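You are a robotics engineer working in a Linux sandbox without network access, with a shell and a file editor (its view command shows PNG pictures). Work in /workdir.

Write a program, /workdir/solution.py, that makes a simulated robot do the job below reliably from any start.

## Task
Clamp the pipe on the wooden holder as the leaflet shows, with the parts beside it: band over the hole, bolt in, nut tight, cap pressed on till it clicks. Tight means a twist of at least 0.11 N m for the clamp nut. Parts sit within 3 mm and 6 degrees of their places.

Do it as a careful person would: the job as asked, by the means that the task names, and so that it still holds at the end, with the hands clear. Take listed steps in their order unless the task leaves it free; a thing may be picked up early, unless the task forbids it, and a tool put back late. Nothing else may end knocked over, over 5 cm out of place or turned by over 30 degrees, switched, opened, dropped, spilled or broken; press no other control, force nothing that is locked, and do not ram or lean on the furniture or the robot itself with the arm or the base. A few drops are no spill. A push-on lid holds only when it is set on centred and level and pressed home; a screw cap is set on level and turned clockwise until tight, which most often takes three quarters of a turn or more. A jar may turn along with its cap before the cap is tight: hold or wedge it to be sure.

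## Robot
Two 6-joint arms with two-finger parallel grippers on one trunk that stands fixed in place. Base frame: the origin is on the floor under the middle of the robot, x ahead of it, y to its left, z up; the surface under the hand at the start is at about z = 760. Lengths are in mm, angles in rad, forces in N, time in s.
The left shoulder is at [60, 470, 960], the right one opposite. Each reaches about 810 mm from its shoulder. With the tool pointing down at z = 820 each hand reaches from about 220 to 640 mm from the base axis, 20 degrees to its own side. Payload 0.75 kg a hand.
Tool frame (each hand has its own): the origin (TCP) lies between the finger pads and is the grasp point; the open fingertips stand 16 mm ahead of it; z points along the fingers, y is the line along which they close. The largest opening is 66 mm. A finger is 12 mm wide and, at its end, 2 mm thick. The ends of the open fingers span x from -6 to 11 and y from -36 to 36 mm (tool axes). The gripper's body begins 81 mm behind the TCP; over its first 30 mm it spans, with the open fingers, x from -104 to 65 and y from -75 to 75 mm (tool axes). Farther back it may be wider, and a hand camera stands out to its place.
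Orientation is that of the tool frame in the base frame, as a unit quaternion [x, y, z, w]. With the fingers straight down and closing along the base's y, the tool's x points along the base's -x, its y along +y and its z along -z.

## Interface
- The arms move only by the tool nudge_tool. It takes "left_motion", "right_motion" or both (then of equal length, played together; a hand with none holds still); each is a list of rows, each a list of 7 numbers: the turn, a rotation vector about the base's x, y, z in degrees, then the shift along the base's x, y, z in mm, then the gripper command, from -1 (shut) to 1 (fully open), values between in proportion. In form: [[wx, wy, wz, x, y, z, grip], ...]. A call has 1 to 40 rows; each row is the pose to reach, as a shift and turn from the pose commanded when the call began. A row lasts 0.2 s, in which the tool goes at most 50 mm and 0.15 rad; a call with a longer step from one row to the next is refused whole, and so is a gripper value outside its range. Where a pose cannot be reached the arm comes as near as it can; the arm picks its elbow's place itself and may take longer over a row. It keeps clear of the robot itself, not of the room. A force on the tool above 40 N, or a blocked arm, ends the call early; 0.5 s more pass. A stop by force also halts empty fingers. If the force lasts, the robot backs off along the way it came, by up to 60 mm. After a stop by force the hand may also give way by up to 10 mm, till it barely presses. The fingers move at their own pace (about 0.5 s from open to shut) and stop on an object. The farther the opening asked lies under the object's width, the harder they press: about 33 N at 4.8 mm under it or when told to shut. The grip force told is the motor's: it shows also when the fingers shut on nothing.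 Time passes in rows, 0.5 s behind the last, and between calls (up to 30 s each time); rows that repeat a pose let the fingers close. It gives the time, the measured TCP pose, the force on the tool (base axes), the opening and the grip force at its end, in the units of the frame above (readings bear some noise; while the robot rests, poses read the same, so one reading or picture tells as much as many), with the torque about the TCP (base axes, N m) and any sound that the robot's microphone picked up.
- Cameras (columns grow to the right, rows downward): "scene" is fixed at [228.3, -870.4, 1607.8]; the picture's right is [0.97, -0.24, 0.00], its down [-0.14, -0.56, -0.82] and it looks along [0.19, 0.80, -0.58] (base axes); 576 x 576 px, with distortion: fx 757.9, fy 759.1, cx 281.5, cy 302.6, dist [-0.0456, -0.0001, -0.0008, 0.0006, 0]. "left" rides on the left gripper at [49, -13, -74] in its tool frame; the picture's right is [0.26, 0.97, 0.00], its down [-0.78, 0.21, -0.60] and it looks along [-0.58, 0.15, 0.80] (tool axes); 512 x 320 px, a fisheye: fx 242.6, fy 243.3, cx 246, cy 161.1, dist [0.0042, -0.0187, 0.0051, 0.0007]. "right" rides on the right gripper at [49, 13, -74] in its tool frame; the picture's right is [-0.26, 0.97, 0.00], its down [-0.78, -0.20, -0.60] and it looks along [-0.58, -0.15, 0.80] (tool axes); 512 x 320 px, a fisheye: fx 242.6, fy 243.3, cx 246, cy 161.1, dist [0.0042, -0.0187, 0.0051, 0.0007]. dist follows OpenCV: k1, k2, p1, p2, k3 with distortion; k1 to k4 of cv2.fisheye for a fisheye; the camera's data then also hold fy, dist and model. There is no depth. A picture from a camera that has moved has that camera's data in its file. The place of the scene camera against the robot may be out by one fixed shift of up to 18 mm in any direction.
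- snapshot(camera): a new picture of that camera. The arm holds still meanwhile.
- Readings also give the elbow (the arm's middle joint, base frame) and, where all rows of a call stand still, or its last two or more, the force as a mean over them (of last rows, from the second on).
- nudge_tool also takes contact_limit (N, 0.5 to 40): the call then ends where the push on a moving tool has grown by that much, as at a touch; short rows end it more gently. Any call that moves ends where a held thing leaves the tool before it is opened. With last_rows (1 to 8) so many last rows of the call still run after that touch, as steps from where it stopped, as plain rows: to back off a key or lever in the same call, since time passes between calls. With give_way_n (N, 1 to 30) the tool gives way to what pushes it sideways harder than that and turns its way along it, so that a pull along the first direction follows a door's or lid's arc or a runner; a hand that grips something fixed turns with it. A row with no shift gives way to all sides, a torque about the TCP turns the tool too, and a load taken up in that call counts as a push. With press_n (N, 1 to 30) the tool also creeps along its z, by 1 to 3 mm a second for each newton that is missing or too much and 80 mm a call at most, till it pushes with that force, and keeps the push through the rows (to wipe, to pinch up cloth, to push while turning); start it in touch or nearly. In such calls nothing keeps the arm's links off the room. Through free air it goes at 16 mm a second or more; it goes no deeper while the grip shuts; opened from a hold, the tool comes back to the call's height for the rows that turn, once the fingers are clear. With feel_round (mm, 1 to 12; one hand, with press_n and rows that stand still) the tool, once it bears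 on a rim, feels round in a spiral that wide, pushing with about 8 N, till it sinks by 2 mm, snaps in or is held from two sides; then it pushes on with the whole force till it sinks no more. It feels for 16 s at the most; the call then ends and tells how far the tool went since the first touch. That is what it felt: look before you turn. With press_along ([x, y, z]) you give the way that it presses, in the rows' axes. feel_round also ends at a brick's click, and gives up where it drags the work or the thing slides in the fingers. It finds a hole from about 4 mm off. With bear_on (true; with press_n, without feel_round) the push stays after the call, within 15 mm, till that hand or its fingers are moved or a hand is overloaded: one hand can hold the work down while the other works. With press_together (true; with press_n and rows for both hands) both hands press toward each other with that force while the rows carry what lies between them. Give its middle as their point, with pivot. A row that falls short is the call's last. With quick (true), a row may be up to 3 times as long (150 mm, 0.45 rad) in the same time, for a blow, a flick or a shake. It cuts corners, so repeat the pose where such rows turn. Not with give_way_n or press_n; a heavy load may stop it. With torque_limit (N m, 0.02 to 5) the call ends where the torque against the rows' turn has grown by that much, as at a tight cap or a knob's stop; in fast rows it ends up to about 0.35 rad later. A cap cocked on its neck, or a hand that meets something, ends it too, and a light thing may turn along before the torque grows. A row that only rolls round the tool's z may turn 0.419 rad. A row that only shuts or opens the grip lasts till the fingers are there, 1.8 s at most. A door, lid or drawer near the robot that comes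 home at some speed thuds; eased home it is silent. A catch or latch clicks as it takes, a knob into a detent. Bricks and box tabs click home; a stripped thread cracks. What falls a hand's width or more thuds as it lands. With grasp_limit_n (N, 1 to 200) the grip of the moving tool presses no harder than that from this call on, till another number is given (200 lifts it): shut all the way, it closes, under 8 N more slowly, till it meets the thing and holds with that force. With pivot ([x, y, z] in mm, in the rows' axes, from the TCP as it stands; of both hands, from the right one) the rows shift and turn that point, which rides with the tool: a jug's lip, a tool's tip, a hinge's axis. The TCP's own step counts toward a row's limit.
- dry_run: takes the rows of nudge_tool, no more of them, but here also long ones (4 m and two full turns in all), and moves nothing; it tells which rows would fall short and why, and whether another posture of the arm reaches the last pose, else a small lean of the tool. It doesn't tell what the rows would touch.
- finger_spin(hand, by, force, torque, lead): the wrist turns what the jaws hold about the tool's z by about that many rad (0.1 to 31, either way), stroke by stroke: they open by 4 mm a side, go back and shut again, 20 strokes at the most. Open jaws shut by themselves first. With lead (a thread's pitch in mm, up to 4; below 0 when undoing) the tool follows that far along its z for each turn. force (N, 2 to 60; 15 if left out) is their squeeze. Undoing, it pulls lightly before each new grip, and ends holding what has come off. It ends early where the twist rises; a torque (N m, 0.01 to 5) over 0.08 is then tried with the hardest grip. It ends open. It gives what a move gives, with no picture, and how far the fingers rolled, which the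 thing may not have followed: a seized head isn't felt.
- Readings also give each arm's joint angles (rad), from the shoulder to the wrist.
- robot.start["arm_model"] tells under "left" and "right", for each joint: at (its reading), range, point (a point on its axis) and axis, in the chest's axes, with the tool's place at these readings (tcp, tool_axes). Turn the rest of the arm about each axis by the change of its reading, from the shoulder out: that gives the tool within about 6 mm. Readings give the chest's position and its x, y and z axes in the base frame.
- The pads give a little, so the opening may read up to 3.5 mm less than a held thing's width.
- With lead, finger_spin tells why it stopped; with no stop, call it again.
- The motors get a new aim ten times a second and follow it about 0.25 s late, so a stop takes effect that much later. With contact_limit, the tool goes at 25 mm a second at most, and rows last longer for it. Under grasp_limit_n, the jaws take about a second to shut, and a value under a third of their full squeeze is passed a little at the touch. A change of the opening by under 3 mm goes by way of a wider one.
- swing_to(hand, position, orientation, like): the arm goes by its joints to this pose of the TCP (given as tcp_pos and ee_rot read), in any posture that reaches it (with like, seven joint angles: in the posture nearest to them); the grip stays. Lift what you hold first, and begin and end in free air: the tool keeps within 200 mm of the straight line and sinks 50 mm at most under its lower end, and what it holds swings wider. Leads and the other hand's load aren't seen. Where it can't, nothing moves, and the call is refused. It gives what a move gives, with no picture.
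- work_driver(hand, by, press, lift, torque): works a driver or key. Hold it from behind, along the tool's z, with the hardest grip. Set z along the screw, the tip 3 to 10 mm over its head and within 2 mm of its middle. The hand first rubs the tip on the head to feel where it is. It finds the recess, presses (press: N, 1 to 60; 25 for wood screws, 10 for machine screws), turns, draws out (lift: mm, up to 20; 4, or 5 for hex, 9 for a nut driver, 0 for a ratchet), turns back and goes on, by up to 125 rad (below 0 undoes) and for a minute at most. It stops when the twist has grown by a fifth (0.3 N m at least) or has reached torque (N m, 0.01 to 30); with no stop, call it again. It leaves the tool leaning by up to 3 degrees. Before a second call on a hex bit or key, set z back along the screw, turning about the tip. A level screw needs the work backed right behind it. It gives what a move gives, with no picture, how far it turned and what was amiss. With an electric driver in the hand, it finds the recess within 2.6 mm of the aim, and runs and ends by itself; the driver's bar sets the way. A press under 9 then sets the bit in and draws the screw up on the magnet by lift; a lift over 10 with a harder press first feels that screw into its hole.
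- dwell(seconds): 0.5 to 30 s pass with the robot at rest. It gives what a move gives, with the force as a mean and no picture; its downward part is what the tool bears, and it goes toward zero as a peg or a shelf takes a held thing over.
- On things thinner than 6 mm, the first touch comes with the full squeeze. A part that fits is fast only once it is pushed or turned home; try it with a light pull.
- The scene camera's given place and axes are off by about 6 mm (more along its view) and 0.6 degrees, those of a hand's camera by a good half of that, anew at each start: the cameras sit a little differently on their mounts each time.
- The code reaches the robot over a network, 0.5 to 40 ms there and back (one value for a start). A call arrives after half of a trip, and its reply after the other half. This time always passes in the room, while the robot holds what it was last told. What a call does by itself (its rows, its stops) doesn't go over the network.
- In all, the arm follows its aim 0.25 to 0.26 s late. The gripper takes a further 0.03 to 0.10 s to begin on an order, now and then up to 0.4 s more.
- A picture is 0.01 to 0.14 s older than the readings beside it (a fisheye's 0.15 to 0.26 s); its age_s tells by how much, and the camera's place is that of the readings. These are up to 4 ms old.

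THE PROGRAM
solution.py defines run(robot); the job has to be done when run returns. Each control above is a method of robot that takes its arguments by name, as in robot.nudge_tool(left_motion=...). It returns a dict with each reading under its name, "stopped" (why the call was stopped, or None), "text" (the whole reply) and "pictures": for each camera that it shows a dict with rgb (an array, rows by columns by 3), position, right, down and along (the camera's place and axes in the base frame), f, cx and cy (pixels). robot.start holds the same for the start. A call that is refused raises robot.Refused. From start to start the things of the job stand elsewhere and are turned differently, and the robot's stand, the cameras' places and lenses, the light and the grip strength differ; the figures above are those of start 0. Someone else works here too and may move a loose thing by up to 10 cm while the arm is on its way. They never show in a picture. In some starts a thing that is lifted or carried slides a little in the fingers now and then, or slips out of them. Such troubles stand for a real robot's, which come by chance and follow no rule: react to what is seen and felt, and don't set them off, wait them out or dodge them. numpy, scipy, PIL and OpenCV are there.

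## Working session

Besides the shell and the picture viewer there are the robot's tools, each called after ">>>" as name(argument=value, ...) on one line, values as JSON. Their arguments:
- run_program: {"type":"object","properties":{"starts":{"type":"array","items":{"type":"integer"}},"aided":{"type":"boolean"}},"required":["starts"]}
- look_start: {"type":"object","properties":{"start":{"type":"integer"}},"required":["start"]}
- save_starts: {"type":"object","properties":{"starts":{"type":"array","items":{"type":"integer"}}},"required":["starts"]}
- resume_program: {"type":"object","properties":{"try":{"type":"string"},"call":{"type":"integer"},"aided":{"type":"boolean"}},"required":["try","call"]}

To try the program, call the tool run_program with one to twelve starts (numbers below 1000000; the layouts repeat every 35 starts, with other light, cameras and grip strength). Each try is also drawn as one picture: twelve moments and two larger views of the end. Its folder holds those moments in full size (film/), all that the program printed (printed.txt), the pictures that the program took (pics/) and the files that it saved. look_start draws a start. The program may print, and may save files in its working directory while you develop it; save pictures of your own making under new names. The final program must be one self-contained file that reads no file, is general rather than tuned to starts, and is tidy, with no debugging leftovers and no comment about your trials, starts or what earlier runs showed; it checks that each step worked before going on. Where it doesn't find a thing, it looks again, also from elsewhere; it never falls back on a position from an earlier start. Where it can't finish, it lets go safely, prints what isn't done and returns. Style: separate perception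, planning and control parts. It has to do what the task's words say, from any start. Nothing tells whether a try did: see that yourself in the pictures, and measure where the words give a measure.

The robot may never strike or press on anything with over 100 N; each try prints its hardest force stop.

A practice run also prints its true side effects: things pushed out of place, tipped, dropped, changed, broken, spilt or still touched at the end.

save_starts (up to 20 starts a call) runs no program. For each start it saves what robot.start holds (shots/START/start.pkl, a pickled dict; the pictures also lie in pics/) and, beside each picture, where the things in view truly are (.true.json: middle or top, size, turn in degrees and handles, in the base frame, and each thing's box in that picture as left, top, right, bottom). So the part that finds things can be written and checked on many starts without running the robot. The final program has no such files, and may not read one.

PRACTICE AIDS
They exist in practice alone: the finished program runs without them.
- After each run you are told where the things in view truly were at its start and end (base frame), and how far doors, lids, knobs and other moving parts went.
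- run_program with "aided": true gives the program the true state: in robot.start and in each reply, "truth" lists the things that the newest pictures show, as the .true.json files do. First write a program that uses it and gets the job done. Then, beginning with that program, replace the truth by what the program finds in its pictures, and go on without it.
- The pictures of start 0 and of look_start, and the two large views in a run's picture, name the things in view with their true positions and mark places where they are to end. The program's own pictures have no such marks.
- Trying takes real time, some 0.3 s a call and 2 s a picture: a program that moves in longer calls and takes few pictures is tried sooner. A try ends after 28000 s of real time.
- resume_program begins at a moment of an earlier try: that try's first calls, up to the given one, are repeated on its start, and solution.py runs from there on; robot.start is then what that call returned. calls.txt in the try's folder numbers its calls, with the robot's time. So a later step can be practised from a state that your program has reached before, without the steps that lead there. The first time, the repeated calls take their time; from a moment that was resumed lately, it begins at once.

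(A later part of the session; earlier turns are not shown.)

```bash
cd /workdir && cat src/a_geometry.py src/h_plan.py src/m_handling.py
```

```text
"""Clamp the pipe on the wooden holder: band over the hole, bolt in, nut tight, cap on.

The program has five parts: geometry, perception, planning, control and the job itself.
Lengths are in mm and angles in rad unless a name says degrees; poses are 4 x 4 matrices.
"""
import itertools

import cv2
import numpy as np
from scipy.spatial import ConvexHull
from scipy.spatial.transform import Rotation

# ======================================================================================
# Geometry
# ======================================================================================

X, Y, Z = np.eye(3)
DEG = np.pi / 180


def unit(v):
    v = np.asarray(v, float)
    return v / (np.linalg.norm(v, axis=-1, keepdims=True) + 1e-12)


def turn(rotvec):
    return cv2.Rodrigues(np.asarray(rotvec, float))[0]


def rotvec_of(rot):
    return Rotation.from_matrix(rot).as_rotvec()


def pose(pos=(0, 0, 0), rot=None):
    t = np.eye(4)
    t[:3, 3] = pos
    if rot is not None:
        t[:3, :3] = rot
    return t


def spin(axis, angle):
    return pose(rot=turn(np.asarray(axis, float) * angle))


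def inverse(t):
    return pose(-t[:3, :3].T @ t[:3, 3], t[:3, :3].T)


def apply(t, points):
    return np.asarray(points, float) @ t[:3, :3].T + t[:3, 3]


def twist_pose(d):
    """The pose of a small motion given as (shift, rotation vector)."""
    return pose(d[:3], turn(d[3:]))


def twist_of(t):
    return np.r_[t[:3, 3], rotvec_of(t[:3, :3])]


def skew(v):
    return np.array([[0, -v[2], v[1]], [v[2], 0, -v[0]], [-v[1], v[0], 0]])


def adjoint(t):
    """Carries a small motion from the frame t into the frame that t is given in."""
    rot = t[:3, :3]
    return np.block([[rot, skew(t[:3, 3]) @ rot], [np.zeros((3, 3)), rot]])


def spread(shift, degrees):
    """Covariance of a pose from its standard deviations in mm and degrees."""
    return np.diag(np.r_[np.ones(3) * shift, np.ones(3) * DEG * degrees] ** 2)


def carried(t, cov):
    a = adjoint(t)
    return a @ cov @ a.T


def wrap(angle, period=2 * np.pi):
    return (angle + period / 2) % period - period / 2


def yaw_of(t):
    return np.arctan2(t[1, 0] - t[0, 1], t[0, 0] + t[1, 1])


def slerp(a, b, s):
    """The pose at the share s of the straight way from a to b."""
    rot = turn(s * rotvec_of(b[:3, :3] @ a[:3, :3].T)) @ a[:3, :3]
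    return pose(a[:3, 3] + s * (b[:3, 3] - a[:3, 3]), rot)


# ======================================================================================
# Planning: what is in the way, routes, and places to look from
# ======================================================================================

def balls(radius, *spans):
    """Balls (x, y, z, radius) on a grid; each span is a value or (first, last, count)."""
    grid = np.meshgrid(*(np.linspace(*s) if np.ndim(s) else s for s in spans))
    return np.c_[np.reshape(grid, (3, -1)).T, np.full(grid[0].size, radius)]


BULK = {
    'holder': np.vstack([balls(14, 0, (-66, 150, 16), PIPE_Z),
                         balls(9, (-52, -29, 3), (-20, 20, 4), BLOCK_Z - 9),
                         balls(9, (-54, 27, 6), (-102, 142, 16), 9),
                         balls(11, (-20, 20, 3), (78, 128, 2), 28)]),
    'leaflet': np.vstack([balls(22, x, (-134, 134, 10), z) for x, z in (
        (-52, 8), (-37, 33), (-23, 58), (-8, 83), (6, 108), (21, 134), (38, 168), (-10, 8), (25, 8),
        (58, 8), (50, 60), (45, 115))]),
    'band': np.vstack([balls(16, 0, (-26, 26, 5), 0), balls(8, (-41, -20, 3), (-8, 8, 3), 0)]),
    'bolt': np.vstack([balls(10, 0, 0, 1), balls(5.5, 0, 0, (12, 25, 3))]),
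    'nut': balls(8.3, 0, 0, 1.5),
    'cap': balls(17.5, 0, 0, (4, 12, 2)),
    'socket': balls(10.5, 0, 0, (5, 56, 6)),
}
HAND_BULK = np.vstack([balls(32, 0, (-30, 30, 2), -10), balls(58, (-60, 25, 3), 0, -105),
                       balls(52, 0, (-40, 40, 2), -85), balls(58, 0, 0, -160)])


def hand_boxes(side, gap):
    """The hand as boxes in the tool frame: their middles and half sizes."""
    g, c = gap / 2, -13 if side == 'left' else 13
    spans = [((-32, 32), (-75, 75), (-115, -78)), ((-104, -30), (-32, 32), (-140, -81)),
             ((30, 66), (c - 19, c + 19), (-115, -66)), ((-38, 38), (-38, 38), (-235, -110))]
    for x, (inner, outer), z in (
            ((-4, 10), (0, 6), (7, TIP_Z)), ((-7.5, 12), (0, 11), (-3, 7)), ((-14, 16), (0, 18), (-20, -3)),
            ((-21, 21), (2, 26), (-38, -20)), ((-26, 21), (4, 16), (-54, -38)),
            ((-11, 25), (16, 37), (-54, -38)), ((-28, 26), (5, 44), (-80, -54))):
        spans += [(x, (g + inner, g + outer), z), (x, (-g - outer, -g - inner), z)]
    spans = np.array(spans, float)
    return spans.mean(2), (spans[..., 1] - spans[..., 0]) / 2


def easy_bearing(side, target):
    """The direction, in degrees, in which an arm looks at a point with least strain."""
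    return 0.7 * np.arctan2(*(target - SHOULDERS[side])[1::-1]) / DEG


class Planner:
    """Answers where an arm can go, from the belief."""

    def __init__(self, belief, arms):
        self.belief, self.arms = belief, arms
        self.booked = {side: [] for side in SIDES}   # postures that an arm is about to take

    def obstacles(self, side, ignore=()):
        belief, other = self.belief, other_side(side)
        found = [np.c_[apply(belief.at(name), bulk[:, :3]), bulk[:, 3]]
                 for name, bulk in BULK.items()
                 if name in belief.known and name not in ignore and belief.parents[name] != side]
        for q in [] if 'arm' in ignore else [belief.joints[other], *self.booked[other]]:
            tool, places, _ = chain(other, q)
            limbs = np.vstack([along_line(a, b, 50)[0] for a, b in zip(places[1:3], places[2:4])])
            found += [np.c_[apply(tool, HAND_BULK[:, :3]), HAND_BULK[:, 3]],
                      np.c_[limbs, np.full(len(limbs), 65)]]
        return np.vstack(found)

    def height(self, side, tools, gap):
        """How far the hand is over the table; the fingertips are allowed close to it."""
        middles, halves = hand_boxes(side, gap)
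        up = tools[..., 2, :3]
        heights = tools[..., 2, 3:] + up @ middles.T - np.abs(up) @ halves.T - TABLE_Z
        return np.where(middles[:, 2] < -20, heights, 3.5 * heights + 9).min(-1)

    def room(self, side, tools, gap=None, ignore=()):
        """The least distance of the hand from the table and all things, for each pose."""
        tools, gap = np.reshape(tools, (-1, 4, 4)), self.arms[side].gap if gap is None else gap
        middles, halves = hand_boxes(side, gap)
        least = self.height(side, tools, gap)
        things = self.obstacles(side, ignore)
        for i, tool in enumerate(tools):
            local = (things[:, :3] - tool[:3, 3]) @ tool[:3, :3]
            near = np.abs(local + (20, 0, 105)).max(1) < 190 + things[:, 3]
            if near.any():
                outside = np.maximum(np.abs(local[near, None] - middles) - halves, 0)
                least[i] = min(least[i], (np.sqrt((outside ** 2).sum(2)).min(1) - things[near, 3]).min())
        return least

    def load_room(self, side, tools):
        """The same for what the hand holds."""
        name = self.arms[side].holding
        if not name:
            return np.full(len(tools), np.inf)
        bulk, things = BULK[name], self.obstacles(side)
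        local = apply(self.belief.at(name, side), bulk[:, :3])
        least = []
        for tool in tools:
            points = apply(tool, local)
            apart = np.linalg.norm(points[:, None] - things[:, :3], axis=2) - things[:, 3]
            least.append((np.minimum(apart.min(1), points[:, 2] - TABLE_Z) - bulk[:, 3]).min())
        return np.array(least)

    def _sweep(self, side, a, b):
        way = np.linalg.norm(forward(side, a)[:3, 3] - forward(side, b)[:3, 3])
        n = int(max(way / 28, np.abs(b - a).sum() / 0.14, np.linalg.norm(b[:3] - a[:3]) / 0.06)) + 1
        return list(np.linspace(a, b, n + 1)[1:])

    def route(self, side, goal, margin=22.0):
        """Joint readings that lead to a pose, over the things where the direct way is tight."""
        belief, start = self.belief, self.belief.joints[side]
        end = belief.joints_for(side, goal)
        ends = [belief.at(side), goal]
        best = (-np.inf, None)
        for height, back in ((None, 0), (0, 0), (880, 0), (930, 0), (930, 60), (990, 60), (990, 140)):
            stops = [start, end]
            if height is not None:
                over = [pose((-back, 0, max(35, height - t[2, 3]))) @ t for t in ends]
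                stops[1:1] = np.clip(belief.joints_for(side, over), JOINT_LOW, JOINT_HIGH)
            path = sum((self._sweep(side, a, b) for a, b in zip(stops, stops[1:])), [])
            tools = np.array(ends + [belief.tool_at(side, q) for q in path])
            room = np.minimum(self.room(side, tools), self.load_room(side, tools))
            wanted = np.min([np.full(len(tools), margin)] + [
                room[i] - 2 + 0.2 * np.linalg.norm(tools[:, :3, 3] - tools[i, :3, 3], axis=1)
                for i in (0, 1)], 0)
            tips = (tools @ (0, 0, TIP_Z, 1))[:, :3]
            floor = np.min([np.full(len(tools), TABLE_Z + 85)] + [
                tips[i, 2] - 12 + 0.6 * np.linalg.norm(tips[:, :2] - tips[i, :2], axis=1) for i in (0, 1)], 0)
            spare = min((room - wanted).min(), 0.3 * (tips[:, 2] - floor).min())
            if spare >= 0:
                return path
            best = max(best, (spare, path), key=lambda option: option[0])
        return best[1]

    def view(self, side, target, distance, bearing, dip, stiffness=1.0, over=30.0):
        """A pose from which the camera sees a point, as near the wanted way as can be."""
        belief, rng = self.belief, np.random.default_rng(1)
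        off = rng.standard_normal((500, 4)) * rng.uniform(0.1, 1, (500, 1)) * (45, 20, 18, 0.6)
        off[:, 3] = np.abs(off[:, 3])
        dips = np.clip(dip + off[:, 1], 10, 88)
        rot = Rotation.from_euler('ZYX', np.c_[bearing + off[:, 0], dips, off[:, 2]], True).as_matrix()
        cameras = np.tile(np.eye(4), (len(off), 1, 1))
        cameras[:, :3, :3] = rot @ np.array([Y, Z, X]).T
        cameras[:, :3, 3] = target - rot[..., 0] * distance * (1 + off[:, 3:])
        tools = cameras @ belief.at(side, side + ' camera')
        cost = ((off / (40 / stiffness, 20 / stiffness, 25, 0.25)) ** 2).sum(1)
        q = belief.joints_for(side, tools)
        cost[(joint_room(q) < 0.02) | (np.abs(q[:, 3]) > 1.7) | (tools[:, 2, 3] < TABLE_Z + over)] = np.inf
        other = other_side(side)
        in_way = hand_solids(self.arms[other].gap)
        for i in np.argsort(cost)[:np.isfinite(cost).sum()]:
            spot, eye = apply(belief.at(None, other), [target, cameras[i, :3, 3]])
            if self.room(side, tools[i])[0] > 25 \
                    and not any(solid.hides(spot[None], eye, 0)[0] for solid in in_way):
                return tools[i]
        return None

# ======================================================================================
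# Control: moving, taking and setting down
# ======================================================================================

SURE = {'band': 0.3, 'bolt': 0.37, 'nut': 0.36, 'cap': 0.34}   # the least support in plain view


class Hands:
    """Both arms with their cameras, and what they do with any part."""

    def __init__(self, robot):
        self.robot, self.belief = robot, Belief()
        self.arms = {side: Arm(robot, self.belief, side) for side in SIDES}
        for side in SIDES:
            self.arms[side].partner = self.arms[other_side(side)]
        self.eyes = Eyes(robot, self.belief, self.arms)
        self.planner = Planner(self.belief, self.arms)
        self.chooser = Chooser(self.belief, self.planner)

    def go(self, side, goal):
        if not self.arms[side].follow(self.planner.route(side, goal), rest=2):
            raise Trouble(f'the {side} arm was stopped on its way')

    def park(self, side):
        home = pose((290, 340 if side == 'left' else -330, 1040), DOWN)
        if np.linalg.norm(self.arms[side].miss(home)[:3]) > 40:
            self.go(side, home)

    def make_way(self, side, tools):
        """Books these poses for an arm, and parks the other one if it is near them."""
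        other = other_side(side)
        self.planner.booked = {side: list(self.belief.joints_for(side, tools)), other: []}
        if self.planner.room(other, self.arms[other].tool, ignore=BULK)[0] < 30:
            self.park(other)

    def view(self, side, point, distance, **way):
        """Brings a camera to where it sees a point; tells whether there is such a place."""
        if self.arms[side].gap < OPEN_GAP - 8:
            self.arms[side].set_gap(OPEN_GAP, 1)
        goal = self.planner.view(side, point, distance, **way)
        if goal is not None:
            self.go(side, goal)
        return goal is not None

    def sure(self, name):
        """The support that a loose part has at the least; less of a lying bolt's shape is known."""
        return SURE[name] * (0.8 if name == 'bolt' and self.belief.at(name)[2, 2] < 0.5 else 1)

    def sight(self, side, name):
        """Takes aim at a part; tells whether it is still there."""
        picture = self.eyes.picture(side)
        if name not in self.belief.mounted:
            return self.eyes.see(picture, name, 0.8 * self.sure(name))
        return self.eyes.see(picture, 'holder') + self.eyes.see(picture, name)

    def pick(self, side, name, grasp):
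        """Closes a hand on a part; tells whether the part was still there."""
        arm, belief = self.arms[side], self.belief

        def goal(back=0.0):
            return pose(0.5 * back * Z) @ belief.at(name) @ grasp.at @ pose(-0.5 * back * Z)

        self.make_way(side, [goal(70), goal()])
        arm.set_gap(grasp.opening + 12, 1)
        self.go(side, goal(70))
        for back in (28, 10):
            if not self.sight(side, name):
                self.back_off(side)
                return False
            arm.line(goal(back), 12, rest=1)
        arm.set_gap(grasp.opening, 1)
        self.sight(side, name)
        arm.settle(goal(8), (1.5, 1.5, 4))
        arm.step(goal(1), (1, 1, 2), pace=3, rest=1)
        arm.settle(goal(), (1.4, 1.4, 1.0), tries=5)
        if abs(arm.set_gap(0, 3) + 0.5 - grasp.width) > 3:
            arm.set_gap(grasp.opening)
            self.back_off(side)
            return False
        arm.holding = name
        belief.hang(name, side)
        belief.loosen(name, spread(1.0, 2.0))
        return True

    def lift(self, side):
        arm = self.arms[side]
        arm.line(pose(35 * Z) @ arm.tool, 9, rest=2)
        self.check_hold(side)

    def check_hold(self, side):
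        self.eyes.see_held([self.eyes.picture(side)], self.arms[side].holding)

    def let_go(self, side, opening):
        arm = self.arms[side]
        arm.relax()
        self.belief.loosen(arm.unhand(), spread(0.8, 2.0))
        arm.set_gap(opening)

    def back_off(self, side, way=45.0):
        arm = self.arms[side]
        arm.line(pose(0.5 * way * Z) @ arm.tool @ pose(-0.5 * way * Z), 8, rest=1)

    def held_at(self, side, at):
        """The tool's pose that brings the held part to a pose."""
        return at @ self.belief.at(side, self.arms[side].holding)

    def put_down(self, side, at):
        arm, name = self.arms[side], self.arms[side].holding
        self.make_way(side, [self.held_at(side, at)])
        self.go(side, self.held_at(side, pose(25 * Z) @ at))
        self.check_hold(side)
        arm.line(self.held_at(side, pose(7 * Z) @ at), 6, rest=1)
        arm.settle(self.held_at(side, pose(6 * Z) @ at), 3)
        for _ in range(3):
            above = self.belief.at(name)[2, 3] - at[2, 3]
            if above < 0.3:
                break
            arm.line(pose(-(above + 2) * Z) @ arm.tool, 2, touching=True, rest=1)
        self.let_go(side, arm.gap + 14)
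        self.eyes.on_table(name, pose(np.r_[self.belief.at(name)[:2, 3], at[2, 3]], at[:3, :3]), 2, 3)
        self.back_off(side)

    def lay_aside(self, side):
        """Sets down what a hand holds wherever there is room."""
        name = self.arms[side].holding
        at = self.chooser.free_place(side, name, self.arms[side].gap)
        if at is None:
            raise Trouble(f'there is no place to set the {name} down')
        self.put_down(side, at)
```

```bash
cd /workdir && cat src/n_job.py
```

```text
# ======================================================================================
# The job
# ======================================================================================

AWAY = {'band': -Y, 'bolt': -X, 'nut': Z, 'cap': -Y}   # how each part comes off the holder again
WATCH = {   # what the other hand looks at: the point, the dip, and the bearings of left and right
    'band': ((0, PIPE_END + 10, PIPE_Z), 30, (-45, 30)),
    'bolt': ((-45, -20, 45), 20, (-40, 60)),
    'nut': ((BOLT_X, 0, 62), 20, (-40, 60)),
    'cap': ((0, PIPE_END, PIPE_Z), 30, (-45, 30)),
}
HOOK_Y = -38.5   # the band's slot is beside the block here, and its far prong still rests on it


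class Fitting:
    """A part in one hand on its way to its place, while the other hand's camera watches.

    Places are poses of the part in the holder's frame.
    """

    def __init__(self, hands, side, name, turn_of_part):
        self.hands, self.belief, self.eyes = hands, hands.belief, hands.eyes
        self.side, self.arm, self.name, self.turn = side, hands.arms[side], name, turn_of_part
        self.watched, self.in_plain_view = False, True
        self.grip = self.belief.at(name, side)

    @property
    def at(self):
        return self.belief.at(self.name, 'holder') @ inverse(self.turn)

    @property
    def nose(self):
        """The point of the part that goes in first, in the tool frame."""
        return (self.belief.at(self.name, self.side) @ MOUTHS.get(self.name, np.eye(4)))[:3, 3]

    def tool(self, place):
        return self.hands.held_at(self.side, self.belief.at('holder') @ place @ self.turn)

    def approach(self, place):
        self.hands.make_way(self.side, [self.tool(p) for p in (place, *WORK[self.name])])
        self.hands.go(self.side, self.tool(place))
        self.look()

    def watch(self):
        point, dip, bearings = WATCH[self.name]
        side = other_side(self.side)
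        self.watched = self.hands.view(side, apply(self.belief.at('holder'), point), 175,
                                       bearing=bearings[SIDES.index(side)], dip=dip, stiffness=2)

    def move(self, places, pace, **how):
        tools = [self.tool(place) for place in np.reshape(places, (-1, 4, 4))]
        if not self.arm.line(tools, pace, **{'rest': 1, **how}):
            raise Trouble(f'the {self.name} ran into something')

    def step(self, place, within=1.0, pace=1.5):
        if not self.arm.step(self.tool(place), within, self.nose, pace, rest=1):
            raise Trouble(f'the {self.name} ran into something')

    def settle(self, place, within):
        self.arm.settle(self.tool(place), within, self.nose)

    def look(self):
        """Takes pictures, and follows the holder, the band on it and the held part in them."""
        eyes, held = self.eyes, self.arm.holding
        pictures = [eyes.picture(side) for side in [self.side] + [other_side(self.side)] * self.watched]
        for picture in pictures:
            eyes.see(picture, 'holder')
        if 'band' in self.belief.mounted and held != 'band':
            eyes.find_band_on_pipe(pictures)
        if held:
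            eyes.see_held(pictures, held, self.in_plain_view)
        return pictures

    def check_grip(self):
        if np.linalg.norm(twist_of(inverse(self.grip) @ self.belief.at(self.name, self.side))[3:]) > 16 * DEG:
            raise Trouble(f'the {self.name} has swung in the fingers')

    def back_out(self):
        away = AWAY[self.name]
        way = away @ (WORK[self.name][0][:3, 3] - self.at[:3, 3])
        if way > -5:
            self.arm.relax()
            self.move(pose((way + 5) * away) @ self.at, 4)

    def leave(self, opening, way=45.0):
        """Lets go of the part, which now is on the holder, and looks at it from a little way off."""
        self.hands.let_go(self.side, opening)
        self.belief.mounted.add(self.name)
        self.hands.back_off(self.side, way)
        return self.look()


class Job:
    """The four steps of the leaflet, each of which checks its work and can be tried again."""

    def __init__(self, robot):
        self.hands = Hands(robot)
        self.belief, self.eyes, self.scout = self.hands.belief, self.hands.eyes, Scout(self.hands)
        self.steps = {'band': self.fit_band, 'bolt': self.fit_bolt, 'nut': self.fit_nut, 'cap': self.fit_cap}
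        self.done, self.work, self.clicked = set(), None, False
        self.nut_allowances = iter((2.1, 2.5))   # a first result near the limit is bettered

    def place_of(self, name):
        return self.belief.at(name, 'holder')

    @property
    def band_y(self):
        return self.place_of('band')[1, 3]

    @property
    def band_roll(self):
        return roll_of(self.place_of('band'))

    def fetch(self, name):
        """Gets a part into a hand that can bring it to its place."""
        hands, chooser = self.hands, self.hands.chooser
        for attempt in range(8):
            if attempt == 2 and name in self.belief.mounted:
                self.belief.drop(name)
            mounted = name in self.belief.mounted
            if not mounted:
                self.scout.locate(name)
            plan = chooser.plan(name, direct=mounted)
            if plan is None:
                raise Trouble(f'no arm can bring the {name} to its place')
            side, grasp, alike, stop = plan
            self.belief.reframe(name, alike)
            if not hands.pick(side, name, grasp):
                continue
            if not mounted:
                hands.lift(side)
            if stop is not None:
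                hands.put_down(side, stop)
                continue
            turn_of_part = chooser.turn_as_mounted(name) if mounted else chooser.turn_at_work(side, name, grasp)
            if turn_of_part is not None:
                self.work = Fitting(hands, side, name, turn_of_part)
                return self.work
            hands.lay_aside(side)
        raise Trouble(f'the {name} did not get into the right hand')

    def slip_on(self, work):
        """Hooks a part's upper lip over the pipe's end, levels the part and pushes it on."""
        def place(*how):
            return on_pipe(work.name, *how)

        work.approach(place(-18, 5, NOSE))
        work.watch()
        for _ in range(4):
            work.look()
            work.move(place(-9, 5, NOSE), 4)
            work.look()
            work.check_grip()
            work.settle(place(-7, 5, NOSE), (1, 2.5, 1.5))
            work.move([place(2.5, 5, NOSE), place(4.5, -3, NOSE), place(9, -2, 4), place(16, -0.5)],
                      2, touching=True)
            work.look()
            if is_on_pipe(work.name, work.at, 9):
                return
            work.move(place(-12, 5, NOSE), 4, touching=True)
        raise Trouble(f'the {work.name} did not go onto the pipe')

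    # ---- the band ----

    def fit_band(self):
        work = self.fetch('band')
        if 'band' in self.belief.mounted:
            work.watch()
        else:
            self.slip_on(work)
            self.belief.mounted.add('band')
        along = self.belief.at('holder')[:3, 1]
        for y in (max(self.band_y, -55), -1):
            if self.band_y < -8:
                work.move(pose((0, y, PIPE_Z - 0.5)) @ spin(Y, DEG), 5, touching=True, force=5 * along)
            work.look()
        for _ in range(4):
            if abs(self.band_y) < 1.3:
                break
            work.arm.shove(pose(-self.band_y * along) @ work.arm.tool, (np.inf, 0.9, np.inf))
            work.look()
        work.leave(45)
        if abs(self.band_y) > 2.7 or self.band_roll < DROOP - 6:
            raise Trouble('the band is not over the hole')

    # ---- the bolt ----
    # The loose band's lower lug lies on the block, so that the bolt's head cannot get under it
    # there. The band is therefore pushed to the block's edge, hooked from below, and brought back.

    def fit_bolt(self):
        work = self.fetch('bolt')
        if 'bolt' in self.belief.mounted:
            work.in_plain_view = False
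            work.watch()
            work.move(pose(2 * Z) @ work.at, 1.5)
            self.square_neck(work)
        else:
            work.approach(pose((-43, self.band_y + 28, 82)))
            work.watch()
            self.shove_band(work)
            self.hook_band(work)
        self.carry_band(work)
        self.seat_bolt(work)

    def watch_band(self, work):
        work.look()
        if self.band_roll < DROOP - 10:
            raise Trouble('the band has fallen off the block')

    def shove_band(self, work):
        work.move([pose((-41, self.band_y + 28, z)) for z in (70, 45)], 6)
        work.look()
        work.settle(pose((-41, self.band_y + 28, 43)), (2, 4, 1.5))
        if self.band_y > -25:
            work.move(pose((-41, -13, 43)), 4, rest=2)
            self.watch_band(work)
        for _ in range(6):
            if self.band_y < HOOK_Y + 1.7:
                return
            y = min(work.at[1, 3], self.band_y + 20.4) + HOOK_Y + 0.3 - self.band_y
            work.arm.shove(work.tool(pose((-41, y, 43))), (4, 1.2, 3), work.nose)
            self.watch_band(work)
        raise Trouble('the band did not slide')

    def hook_band(self, work):
        """Brings the bolt's head up under the lower lug, and its neck into the slot."""
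        def place(x, z=None):
            grip = apply(self.belief.at(work.side, 'bolt'), BOLT_PAD)[2]
            return pose((x, np.clip(self.band_y, HOOK_Y - 3, HOOK_Y), z or 42 - grip / 2))

        y = self.band_y
        work.move([pose(p) for p in ((-43, y + 27, 43), (-66, y + 27, 44))], 6)
        for _ in range(3):
            work.move([pose((-66, HOOK_Y - 2, 44)), pose(-2 * Y) @ place(-65), pose(-Y) @ place(-61)], 5)
            self.watch_band(work)
            work.settle(place(-60), (2, 1, 1))
            work.step(place(-50))
            self.watch_band(work)
            work.step(pose((-49, self.band_y, 40.5)), (1, 1, 2))
            self.watch_band(work)
            if self.band_roll > DROOP + 3:
                work.in_plain_view = False
                work.step(pose((-41.5, self.band_y, 40.5)))
                self.watch_band(work)
                if work.at[0, 3] > -45:
                    return
            work.move([pose((x, HOOK_Y + 1.5, 42)) for x in (work.at[0, 3], -66)], 3)
            work.in_plain_view = True
            self.watch_band(work)
        raise Trouble('the bolt did not get under the lug')

    def square_neck(self, work):
        """Turns the bolt to and fro, so that the slot's sides set its neck square in the fingers."""
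        work.move([work.at @ spin(Z, angle * DEG) for angle in (9, -9, 0)], 5)
        self.watch_band(work)

    def carry_band(self, work):
        for _ in range(5):
            x, y = min(work.at[0, 3], BOLT_X - 3), work.at[1, 3] - self.band_y
            if abs(self.band_y) > 10:
                work.move([pose((x, work.at[1, 3], 41.5)), pose((x, y - 1, 41.5))], 3)
            else:
                work.settle(pose((x, y, BOLT_Z + 1.3)), (2, 1, 0.9))
            self.watch_band(work)
            if abs(self.band_y) < 1.3 and abs(work.at[2, 3] - BOLT_Z - 1.3) < 1.2:
                return
        if abs(self.band_y) > 2.7:
            raise Trouble('the band did not come along with the bolt')

    def seat_bolt(self, work):
        y = work.at[1, 3] - self.band_y
        work.step(pose((BOLT_X - 6.5, y, BOLT_Z + 1.5)))
        self.square_neck(work)
        work.step(pose((BOLT_X - 2.5, y, BOLT_Z + 1.3)))
        work.step(pose((BOLT_X + 1, y, BOLT_Z + 1)))
        work.step(pose((min(BOLT_X + 0.5, work.at[0, 3] + 1), y, BOLT_Z - 0.5)), (1, 1, 1.5), 1)
        work.leave(24)
        if not self.scout.review(('band', 'bolt')).get('bolt'):
            raise Trouble('the bolt is not in the slot')
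        if self.place_of('bolt')[0, 3] < BOLT_X - 5.5 or abs(self.band_y) > 6:
            raise Trouble('the bolt is not home')

    # ---- the nut ----

    def fit_nut(self):
        spanner = self.reach_for_nut() if 'nut' in self.belief.mounted else None
        spanner = spanner or self.start_nut(self.fetch('nut'))
        spanner.tighten()
        spanner.true_up()
        self.hands.back_off(spanner.arm.side)
        self.scout.review(('band', 'bolt', 'nut'))
        allowed = next(self.nut_allowances, 2.9)
        if abs(self.band_y) > allowed or self.place_of('nut')[0, 3] < BOLT_X - allowed:
            raise Trouble('the tight nut is not in its place')

    def reach_for_nut(self):
        """Goes back to a nut that is on the bolt, and loosens it a little; None if it is not there."""
        height = max(NUT_SEAT, self.place_of('nut')[2, 3] - 1.5)
        spanner = min((Spanner(Fitting(self.hands, side, 'nut', np.eye(4)), height) for side in SIDES),
                      key=lambda spanner: spanner.lean)
        self.work = work = spanner.work
        spanner.book()
        work.arm.set_gap(NUT_GAP, 1)
        self.hands.go(work.side, spanner.stance(30, spanner.bearing))
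        work.watch()
        self.eyes.find_nut_on_bolt(work.look()[:1])
        flats = spanner.bearing + wrap(yaw_of(self.belief.at('nut')) - spanner.bearing, FLAT)
        work.arm.line(spanner.stance(16, flats), 4)
        work.arm.settle(spanner.stance(15, flats), (1.2, 1.2, 3), NUT_PAD)
        work.arm.step(spanner.stance(1, flats), (1, 1, 2), NUT_PAD, 3)
        if not spanner.feel_for_nut():
            self.belief.drop('nut')
            self.hands.back_off(work.side)
            return None
        spanner.turn(-FLAT / 2)
        spanner.release()
        return spanner

    def start_nut(self, work):
        """Sets the nut on the bolt and turns it; if it has caught, it lifts the band's lugs."""
        def place(height, beside=0.0):
            x, y, _ = self.place_of('bolt')[:3, 3]
            return pose((x + beside, y, BOLT_Z + BOLT_H + height))

        spanner = Spanner(work)
        work.approach(place(25))
        work.in_plain_view = False
        spanner.book()
        work.watch()
        for beside in (0, 0, -2.5, 2, -5):
            work.move(place(11, beside), 4)
            work.look()
            work.settle(place(6, beside), (1.5, 1.5, 1.5))
            work.look()
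            work.settle(place(5, beside), (0.8, 0.8, 2.5))
            work.step(place(-4, beside), (0.7, 0.7, 3))
            spanner.height = THREAD_START
            spanner.note_pivot()
            spanner.turn(FLAT)
            work.turn = pose(rot=self.place_of('nut')[:3, :3])
            work.step(pose(7 * Z) @ work.at, (1, 1, 2))
            work.look()
            if self.band_roll > 5:
                break
            work.turn = spin(Z, yaw_of(work.turn))
            work.move([place(14), place(14) @ spin(Z, FLAT)], 6)
            work.turn = spin(Z, yaw_of(self.place_of('nut')))
        else:
            raise Trouble('the nut did not catch the thread')
        work.step(pose((BOLT_X, work.at[1, 3] - self.band_y, THREAD_START - 0.5)))
        work.arm.unhand()
        self.belief.mounted.add('nut')
        spanner.release()
        return spanner

    # ---- the cap ----

    def fit_cap(self):
        work = self.fetch('cap')
        work.arm.heard = ''
        if 'cap' in self.belief.mounted:
            work.watch()
        else:
            self.slip_on(work)
        work.move(on_pipe('cap', CAP_DEPTH + 2, -0.3), 2, touching=True, rest=2)
        self.press_cap(work)
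        if not self.eyes.find_cap_on_pipe(work.leave(50, 60)) or not self.cap_is_home():
            raise Trouble('the cap is not home')

    def press_cap(self, work):
        work.look()
        if not is_on_pipe('cap', work.at, 8):
            raise Trouble('the cap is not on the pipe')
        along = self.belief.at('holder')[:3, 1]
        for force in (11, 18, 24, 31, 38, None):
            self.clicked = any(sound in work.arm.heard for sound in ('snap', 'click'))
            if self.clicked:
                return
            if force:
                work.arm.push(force * along, self.belief.at('cap')[:3, 3])
        raise Trouble('the cap did not click')

    def cap_is_home(self):
        return self.clicked and depth_on_pipe('cap', self.place_of('cap')) > CAP_DEPTH - 3

    # ---- the whole ----

    def free_hands(self):
        """Sets down or lets go of what the hands hold, and brings them out of the way."""
        hands, work = self.hands, self.work
        for side, arm in hands.arms.items():
            if arm.holding and arm.holding not in self.belief.mounted:
                if work and work.name == arm.holding:
                    work.back_out()
                hands.lay_aside(side)
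            elif arm.holding:
                hands.let_go(side, arm.gap + 14)
            elif arm.gap < NUT_GAP - 2:
                arm.set_gap(NUT_GAP)
            if hands.planner.room(side, arm.tool)[0] < 12:
                hands.back_off(side)
        hands.planner.booked = {side: [] for side in SIDES}
        for side in SIDES:
            hands.park(side)

    def take_stock(self, name):
        """After a step went wrong: sees what is on the holder, and which steps still stand."""
        belief, doubtful = self.belief, {}
        if name in belief.slots and (name not in belief.known or name in belief.mounted - {'nut'}):
            doubtful[name] = self.place_of(name)
        if self.work and name == 'nut' and name not in belief.mounted:
            doubtful['bolt'] = self.place_of('bolt')
        self.work = None
        seen = self.scout.review(belief.mounted.union(doubtful))
        if 'nut' in doubtful:   # it shows poorly on the bolt, so the fingers will feel for it there
            seen['nut'] = seen.get('bolt') and np.linalg.norm((doubtful['nut'] - WORK['nut'][0])[:3, 3]) < 25
        for part, there in seen.items():
            if there:
                belief.mounted.add(part)
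            elif part in doubtful:
                belief.put(part, 'holder', doubtful[part], spread(30, 30))
                belief.drop(part)
        self.done &= belief.mounted
        if 'band' in self.done and (self.band_roll < DROOP - 10
                                    or self.band_y < -10 and 'bolt' not in belief.known):
            self.done.discard('band')
        if 'cap' in belief.mounted and self.cap_is_home():
            self.done.add('cap')

    def missing(self):
        return [name for name in self.steps if name not in self.done]

    def run(self):
        failed = None
        for _ in range(16):
            name = failed
            try:
                if failed:
                    self.free_hands()
                if self.hands.chooser.bare is None:
                    self.scout.look_round()
                elif failed:
                    self.take_stock(failed)
                for name in self.missing():
                    self.steps[name]()
                    self.done.add(name)
                    self.work = None
                break
            except Trouble as trouble:
                print(f'Setback: {trouble}.')
                failed = name or 'band'
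        self.finish()

    def finish(self):
        for _ in range(3):
            try:
                self.free_hands()
                break
            except Trouble as trouble:
                print(f'Setback: {trouble}.')
        print('Not done: ' + ', '.join(self.missing()) + '.' if self.missing() else 'The pipe is clamped.')


def run(robot):
    Job(robot).run()
```

```bash
cd /workdir && cat src/m_scout.py src/g_search.py
```

```text
# ======================================================================================
# Control: moving the cameras to find things
# ======================================================================================

ON_HOLDER = {'band': 0.28, 'bolt': 0.2, 'nut': 0.21, 'cap': 0.28}   # the least support of a part there


class Scout:
    """Finds the things of the job, and finds them again when they are gone."""

    def __init__(self, hands):
        self.hands, self.belief, self.eyes = hands, hands.belief, hands.eyes
        self.shunned = {name: [] for name in LOOSE}   # places that proved wrong

    def on_holder(self, *point):
        return apply(self.belief.at('holder'), point)

    def picture_of(self, point, distance, sides=None, slant=0.0, **way):
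        """A picture of a point from the nearer arm, the other one being out of the way."""
        hands = self.hands
        for side in sides or sorted(SIDES, key=lambda s: np.linalg.norm(SHOULDERS[s] - point)):
            hands.planner.booked = {s: [] for s in SIDES}
            hands.park(other_side(side))
            if hands.view(side, point, distance, bearing=easy_bearing(side, point) + slant, **way):
                return self.eyes.picture(side)
        return None

    def find_holder(self):
        pictures = [self.eyes.picture(side, self.hands.robot.start['pictures'][side]) for side in SIDES]
        further = (self.picture_of(np.array([x, y, TABLE_Z]), 330, slant=slant, dip=50, over=170)
                   for x, slant in ((500, 0), (540, 25), (460, -25)) for y in (120, -20, 260))
        for picture in filter(None, itertools.chain(pictures, further)):
            self.eyes.find_holder(picture)
            if 'holder' in self.belief.known:
                self.eyes.find_leaflet(picture)
                if self.confirm_holder():
                    return
        raise Trouble('the holder was not found')

    def confirm_holder(self):
        """Looks at the holder from several sides, which also tells the errors of both arms."""
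        belief, seen = self.belief, 0
        for side, slants in (('left', (20, -30)), ('right', (25, -15))):
            for slant, dip in zip(slants, (50, 38)):
                picture = self.picture_of(self.on_holder(-20, -20, 40), 210, [side], slant, dip=dip, over=90)
                seen += bool(picture and self.eyes.see(picture, 'holder', 0.3))
                if picture and 'leaflet' in belief.known:
                    self.eyes.see(picture, 'leaflet', 0.38)
                elif picture:
                    self.eyes.find_leaflet(picture)
        if seen < 2:
            belief.drop('holder')
            belief.drop('leaflet')
        return seen >= 2

    def find_leaflet(self):
        for y, slant in ((60, 0), (0, -15), (120, 15)):
            if 'leaflet' not in self.belief.known:
                picture = self.picture_of(self.on_holder(130, y, 70), 370, None, slant, dip=28, over=150)
                if picture:
                    self.eyes.find_leaflet(picture)

    def sweep(self, survey, views):
        """Takes pictures until each open place of a survey is in so many of them."""
        points = survey.open_places()
        for _ in range(4 * views):
            lack = np.maximum(views - survey.views_of(points), 0)
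            if (lack > 0).mean() < 0.06 and lack.max(initial=0) < views:
                return
            near = np.linalg.norm(points[:, None] - points, axis=2) < 130
            weights = near[(near @ lack ** 2).argmax()] * lack
            target = weights @ points / weights.sum()
            slant = (0, 30, -30)[len(survey.pictures) % 3]
            picture = self.picture_of(target, 215, None, slant, dip=62, over=100)
            if picture:
                self.eyes.see(picture, 'holder', 0.33)
                survey.add(picture)
            else:
                points = points[np.linalg.norm(points - target, axis=1) > 60]

    def pick_out(self, survey, names, least, **how):
        """Takes in the parts that a survey shows well enough; of look-alikes, the surest first."""
        found = {name: survey.find(name, self.shunned[name], **how) for name in names}
        while found:
            name = max(found, key=lambda name: found[name][0])
            worth, at = found.pop(name)
            if worth < least:
                return
            self.eyes.on_table(name, at, 4, 8)
            for other, (worth, there) in found.items():
                if worth > least and np.linalg.norm(there[:2, 3] - at[:2, 3]) < 35:
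                    found[other] = survey.find(other, self.shunned[other], **how)

    def search(self, names, near=None, ways=slice(None)):
        """Finds loose parts: round a place first, then on the board, then all over with ever more views."""
        known = self.belief.known
        known.difference_update(names)
        regions = [((self.on_holder(-30, -95, 0), (190, 290)), ((2, 0.52), (3, 0.47), (5, 0.42)))]
        if near is not None:
            regions[:0] = [((near, (140, 140)), ((2, 0.52), (3, 0.5))),
                           ((self.on_holder(-13, 20, 0), (70, 150), True), ((3, 0.5),))]
        for region, rounds in regions:
            survey = Survey(self.belief, *region)
            for views, least in rounds:
                self.sweep(survey, views)
                for group in (('band',), ('cap',), ('socket', 'bolt', 'nut')):
                    self.pick_out(survey, [name for name in group if name in names and name not in known],
                                  least, ways=ways, count=2 * views)
                if known.issuperset(names):
                    return survey
        for name in names:
            self.shunned[name] = []
        return survey

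    def look_round(self):
        self.find_holder()
        self.find_leaflet()
        self.hands.chooser.bare = self.search(LOOSE, ways=slice(0, 1)).bare_wood()

    def inspect(self, name):
        """Looks closely at a part from several sides; tells whether it is where it was thought."""
        belief, eyes, supports = self.belief, self.eyes, []
        for slant in {'bolt': (0, 40, -40), 'nut': (0, 30)}.get(name, (0,)):
            picture = self.picture_of(belief.at(name)[:3, 3] + 6 * Z, 145, None, slant, dip=50, over=45)
            if picture is None:
                continue
            if name == 'nut' and belief.at(name)[2, 2] > 0.9:
                eyes.find_flats(picture)
            supports.append(eyes.see(picture, name, 0.75 * self.hands.sure(name)))
            if not supports[-1]:
                return False
        return max(supports, default=1) > self.hands.sure(name)

    def locate(self, name):
        """Makes sure of a loose part's place, searching for it if need be."""
        belief = self.belief
        for _ in range(5):
            if name in belief.known and self.inspect(name):
                return
            near = belief.at(name)[:3, 3] if name in belief.slots else None
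            if name in belief.known:
                self.shunned[name].append(near[:2])
            self.search([name], near)
            if name not in belief.known:
                break
        raise Trouble(f'the {name} was not found')

    def review(self, names):
        """Looks at the holder from several sides; tells for each part whether it is on it."""
        supports, bolt_xs = {name: [] for name in ON_HOLDER if name in names}, []
        for slant in (0, 35, -35) if names else ():
            picture = self.picture_of(self.on_holder(-25, -25, 55), 160, None, slant, dip=55, over=70)
            if picture and self.eyes.see(picture, 'holder'):
                for name, found in supports.items():
                    found.append(self.eyes.find_mounted([picture], name))
                if 'bolt' in names:
                    bolt_xs.append(self.belief.at('bolt', 'holder')[0, 3])
        if bolt_xs:
            self.eyes.bolt_in_slot(np.median(bolt_xs))
        return {name: np.median(found) > ON_HOLDER[name] for name, found in supports.items() if found}

# ======================================================================================
# Perception: searching the table
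# ======================================================================================

PALE_TOPS = {'band': (13, 26), 'cap': (16, 26), 'socket': (9.5, 64), 'bolt': (10, 5),
             'nut': (7.7, 8)}   # the radius and height of what stands out from the wood


class Survey:
    """Pictures of the table or the board, laid onto one grid in which pale things stand out from the wood."""

    CELL = 2.0

    def __init__(self, belief, middle, reach, on_board=False):
        self.belief, self.pictures, self.on_board = belief, [], on_board
        self.floor = TABLE_Z + BOARD_Z * on_board
        self.corner = np.subtract(middle[:2], reach)
        count = np.int32(np.multiply(reach, (2, 2)) / self.CELL)
        self.cells = self.corner + self.CELL * np.moveaxis(np.indices(count), 0, -1)

    def add(self, *pictures):
        """Adds pictures, and places all of them by what is now known of the arms."""
        self.pictures += pictures
        for picture in self.pictures:
            picture.forget_maps()
            picture.at = self.belief.tool_at(picture.side, picture.joints) \
                @ self.belief.at(picture.camera, picture.side)

    def over_board(self, places):
        holder = self.belief.at('holder')
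        return np.all(np.abs((places - holder[:2, 3]) @ holder[:2, :2] - (-13, 20)) < (50, 131), -1)

    def open_places(self):
        """Points where a loose part may lie."""
        places = self.cells[6::12, 6::12].reshape(-1, 2)
        points = np.c_[places, np.full(len(places), self.floor + 10)]
        taken = self.over_board(places) != self.on_board
        if not self.on_board:
            taken |= self.over_board(places - (25, 0))
        if 'leaflet' in self.belief.known:
            x, y, _ = apply(self.belief.at(None, 'leaflet'), points).T
            taken |= (x > -85) & (y > -150)
        return points[~taken]

    def views_of(self, points):
        return sum((self.shown(picture, points, 340)[0] for picture in self.pictures), np.zeros(len(points)))

    @staticmethod
    def shown(picture, points, within=400):
        """Which of these points the picture shows near and steep enough, and at which pixels."""
        local = apply(inverse(picture.at), points)
        pixels, far = picture.project(local), np.linalg.norm(local, axis=-1)
        steep = picture.at[2, 3] - points[..., 2] > 0.5 * far
        return picture.shows(pixels) & (far < within) & steep, pixels

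    def layer(self, picture, height):
        """The picture's greyness on the grid at a height, and where it is shown."""
        points = np.dstack([self.cells, np.full(self.cells.shape[:2], self.floor + height)])
        shown, pixels = self.shown(picture, points)
        return picture.sample(picture.grey, pixels), shown

    def standing_out(self, name):
        """How much each cell looks like the part's middle, over all pictures."""
        radius, height = np.divide(PALE_TOPS[name], (self.CELL, 1))
        size = 2 * int(0.8 * radius) + 1
        disc = cv2.getStructuringElement(cv2.MORPH_ELLIPSE, (size, size))
        ring = np.round(circle(0, 0, 0, 1.25 * radius + 2)[:8, :2]).astype(int)
        total, views = 0.0, 0.7
        for picture in self.pictures:
            grey, shown = self.layer(picture, height)
            shown = cv2.erode(np.uint8(shown), disc)
            soft = cv2.blur(grey, (3, 3))
            around = np.sort([np.roll(soft, step, (0, 1)) for step in ring], 0)
            inside = np.minimum(cv2.filter2D(grey, -1, disc / disc.sum()), 0.09)
            gain = inside - around[3 if name == 'band' else 5]
            gain = cv2.dilate(np.maximum(gain, 0), np.ones((3, 3), np.uint8))
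            total, views = total + shown * gain / (gain + 0.06), views + shown
        return cv2.GaussianBlur(total / views, (0, 0), 1.0)

    def candidates(self, name, shunned, count):
        """The likeliest places of a part, away from other things and from shunned places."""
        belief, score = self.belief, self.standing_out(name)
        score[self.over_board(self.cells) != self.on_board] = 0
        taken = [np.c_[apply(belief.at(other), bulk[:, :3]), bulk[:, 3]]
                 for other, bulk in BULK.items() if other != name and other in belief.known]
        places = []
        for x, y, z, radius in np.vstack(taken + [(*p, self.floor, 4) for p in shunned]):
            if z + radius > self.floor + 3:
                self._blank(score, (x, y), radius + 0.5 * PALE_TOPS[name][0])
        while len(places) < count and score.max() > max(0.15, 0.55 * places[0][0] if places else 0):
            cell = np.unravel_index(score.argmax(), score.shape)
            places.append((score[cell], self.cells[cell]))
            self._blank(score, self.cells[cell], 2.2 * PALE_TOPS[name][0])
        return places

    def _blank(self, score, place, radius):
        row, col = np.round((place - self.corner) / self.CELL)
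        cv2.circle(score, (int(col), int(row)), int(radius / self.CELL), 0, -1)

    def find(self, name, shunned=(), ways=slice(None), count=3):
        """(worth, pose) of the place and pose that suit the pictures best."""
        belief, best = self.belief, (0.0, None)
        things = [(belief.at(other), SHAPES[other]) for other in SHAPES
                  if other != name and other in belief.known]
        for score, place in self.candidates(name, shunned, count):
            top = np.r_[place, self.floor + PALE_TOPS[name][1]]
            rim = np.vstack([top, circle(*top, 35 if name == 'band' else 16)])
            pictures = sorted((p for p in self.pictures if self.shown(p, top)[0]),
                              key=lambda p: np.linalg.norm(p.at[:3, 3] - top)
                              / self.shown(p, rim)[0].mean() ** 2)[:3]
            if not pictures:
                continue
            first, fits = pictures[0], []
            back = inverse(first.at)
            for way in range(len(RESTS[name]))[ways]:
                guesses = resting_poses(name, *place, self.floor, slice(way, way + 1))
                cov = sliding(guesses[0], 14 if name == 'band' else 3.5, 13)
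                fits += best_fits(first, SHAPES[name], back @ guesses, cov,
                                  [(back @ at, solids) for at, solids in things])[:len(guesses)]
            for fit in fits:
                at = first.at @ fit.at
                others = [(inverse(at) @ there, solids) for there, solids in things]
                seen = [fit] + [locate(p, SHAPES[name], inverse(p.at) @ at, sliding(at, 2.5, 5), others,
                                       tries=500, keep=1) for p in pictures[1:]]
                support = (sum(f.support * f.count for f in seen) + 0.2 * 30) \
                    / (sum(f.count for f in seen) + 30)
                best = max(best, (support + 0.4 * score, at), key=lambda b: b[0])
            for picture in pictures:
                picture.forget_maps()
        return best

    def bare_wood(self):
        """A function that tells how far places are from anything not seen to be bare wood."""
        wood, views = 0.0, 0.01
        for picture in self.pictures:
            grey, shown = self.layer(picture, 0)
            if shown.any():
                wood = wood + shown * (grey < np.percentile(grey[shown], 30) + 0.1)
                views = views + shown
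        clear = cv2.medianBlur(np.uint8(wood / views > 0.45), 7)
        room = cv2.distanceTransform(np.pad(clear, 1), cv2.DIST_L2, 3)[1:-1, 1:-1] * self.CELL
        corner, last = self.corner, np.subtract(room.shape, 1)
        return lambda places: room[tuple(np.clip((places - corner) / Survey.CELL, 0, last).astype(int).T)]
```

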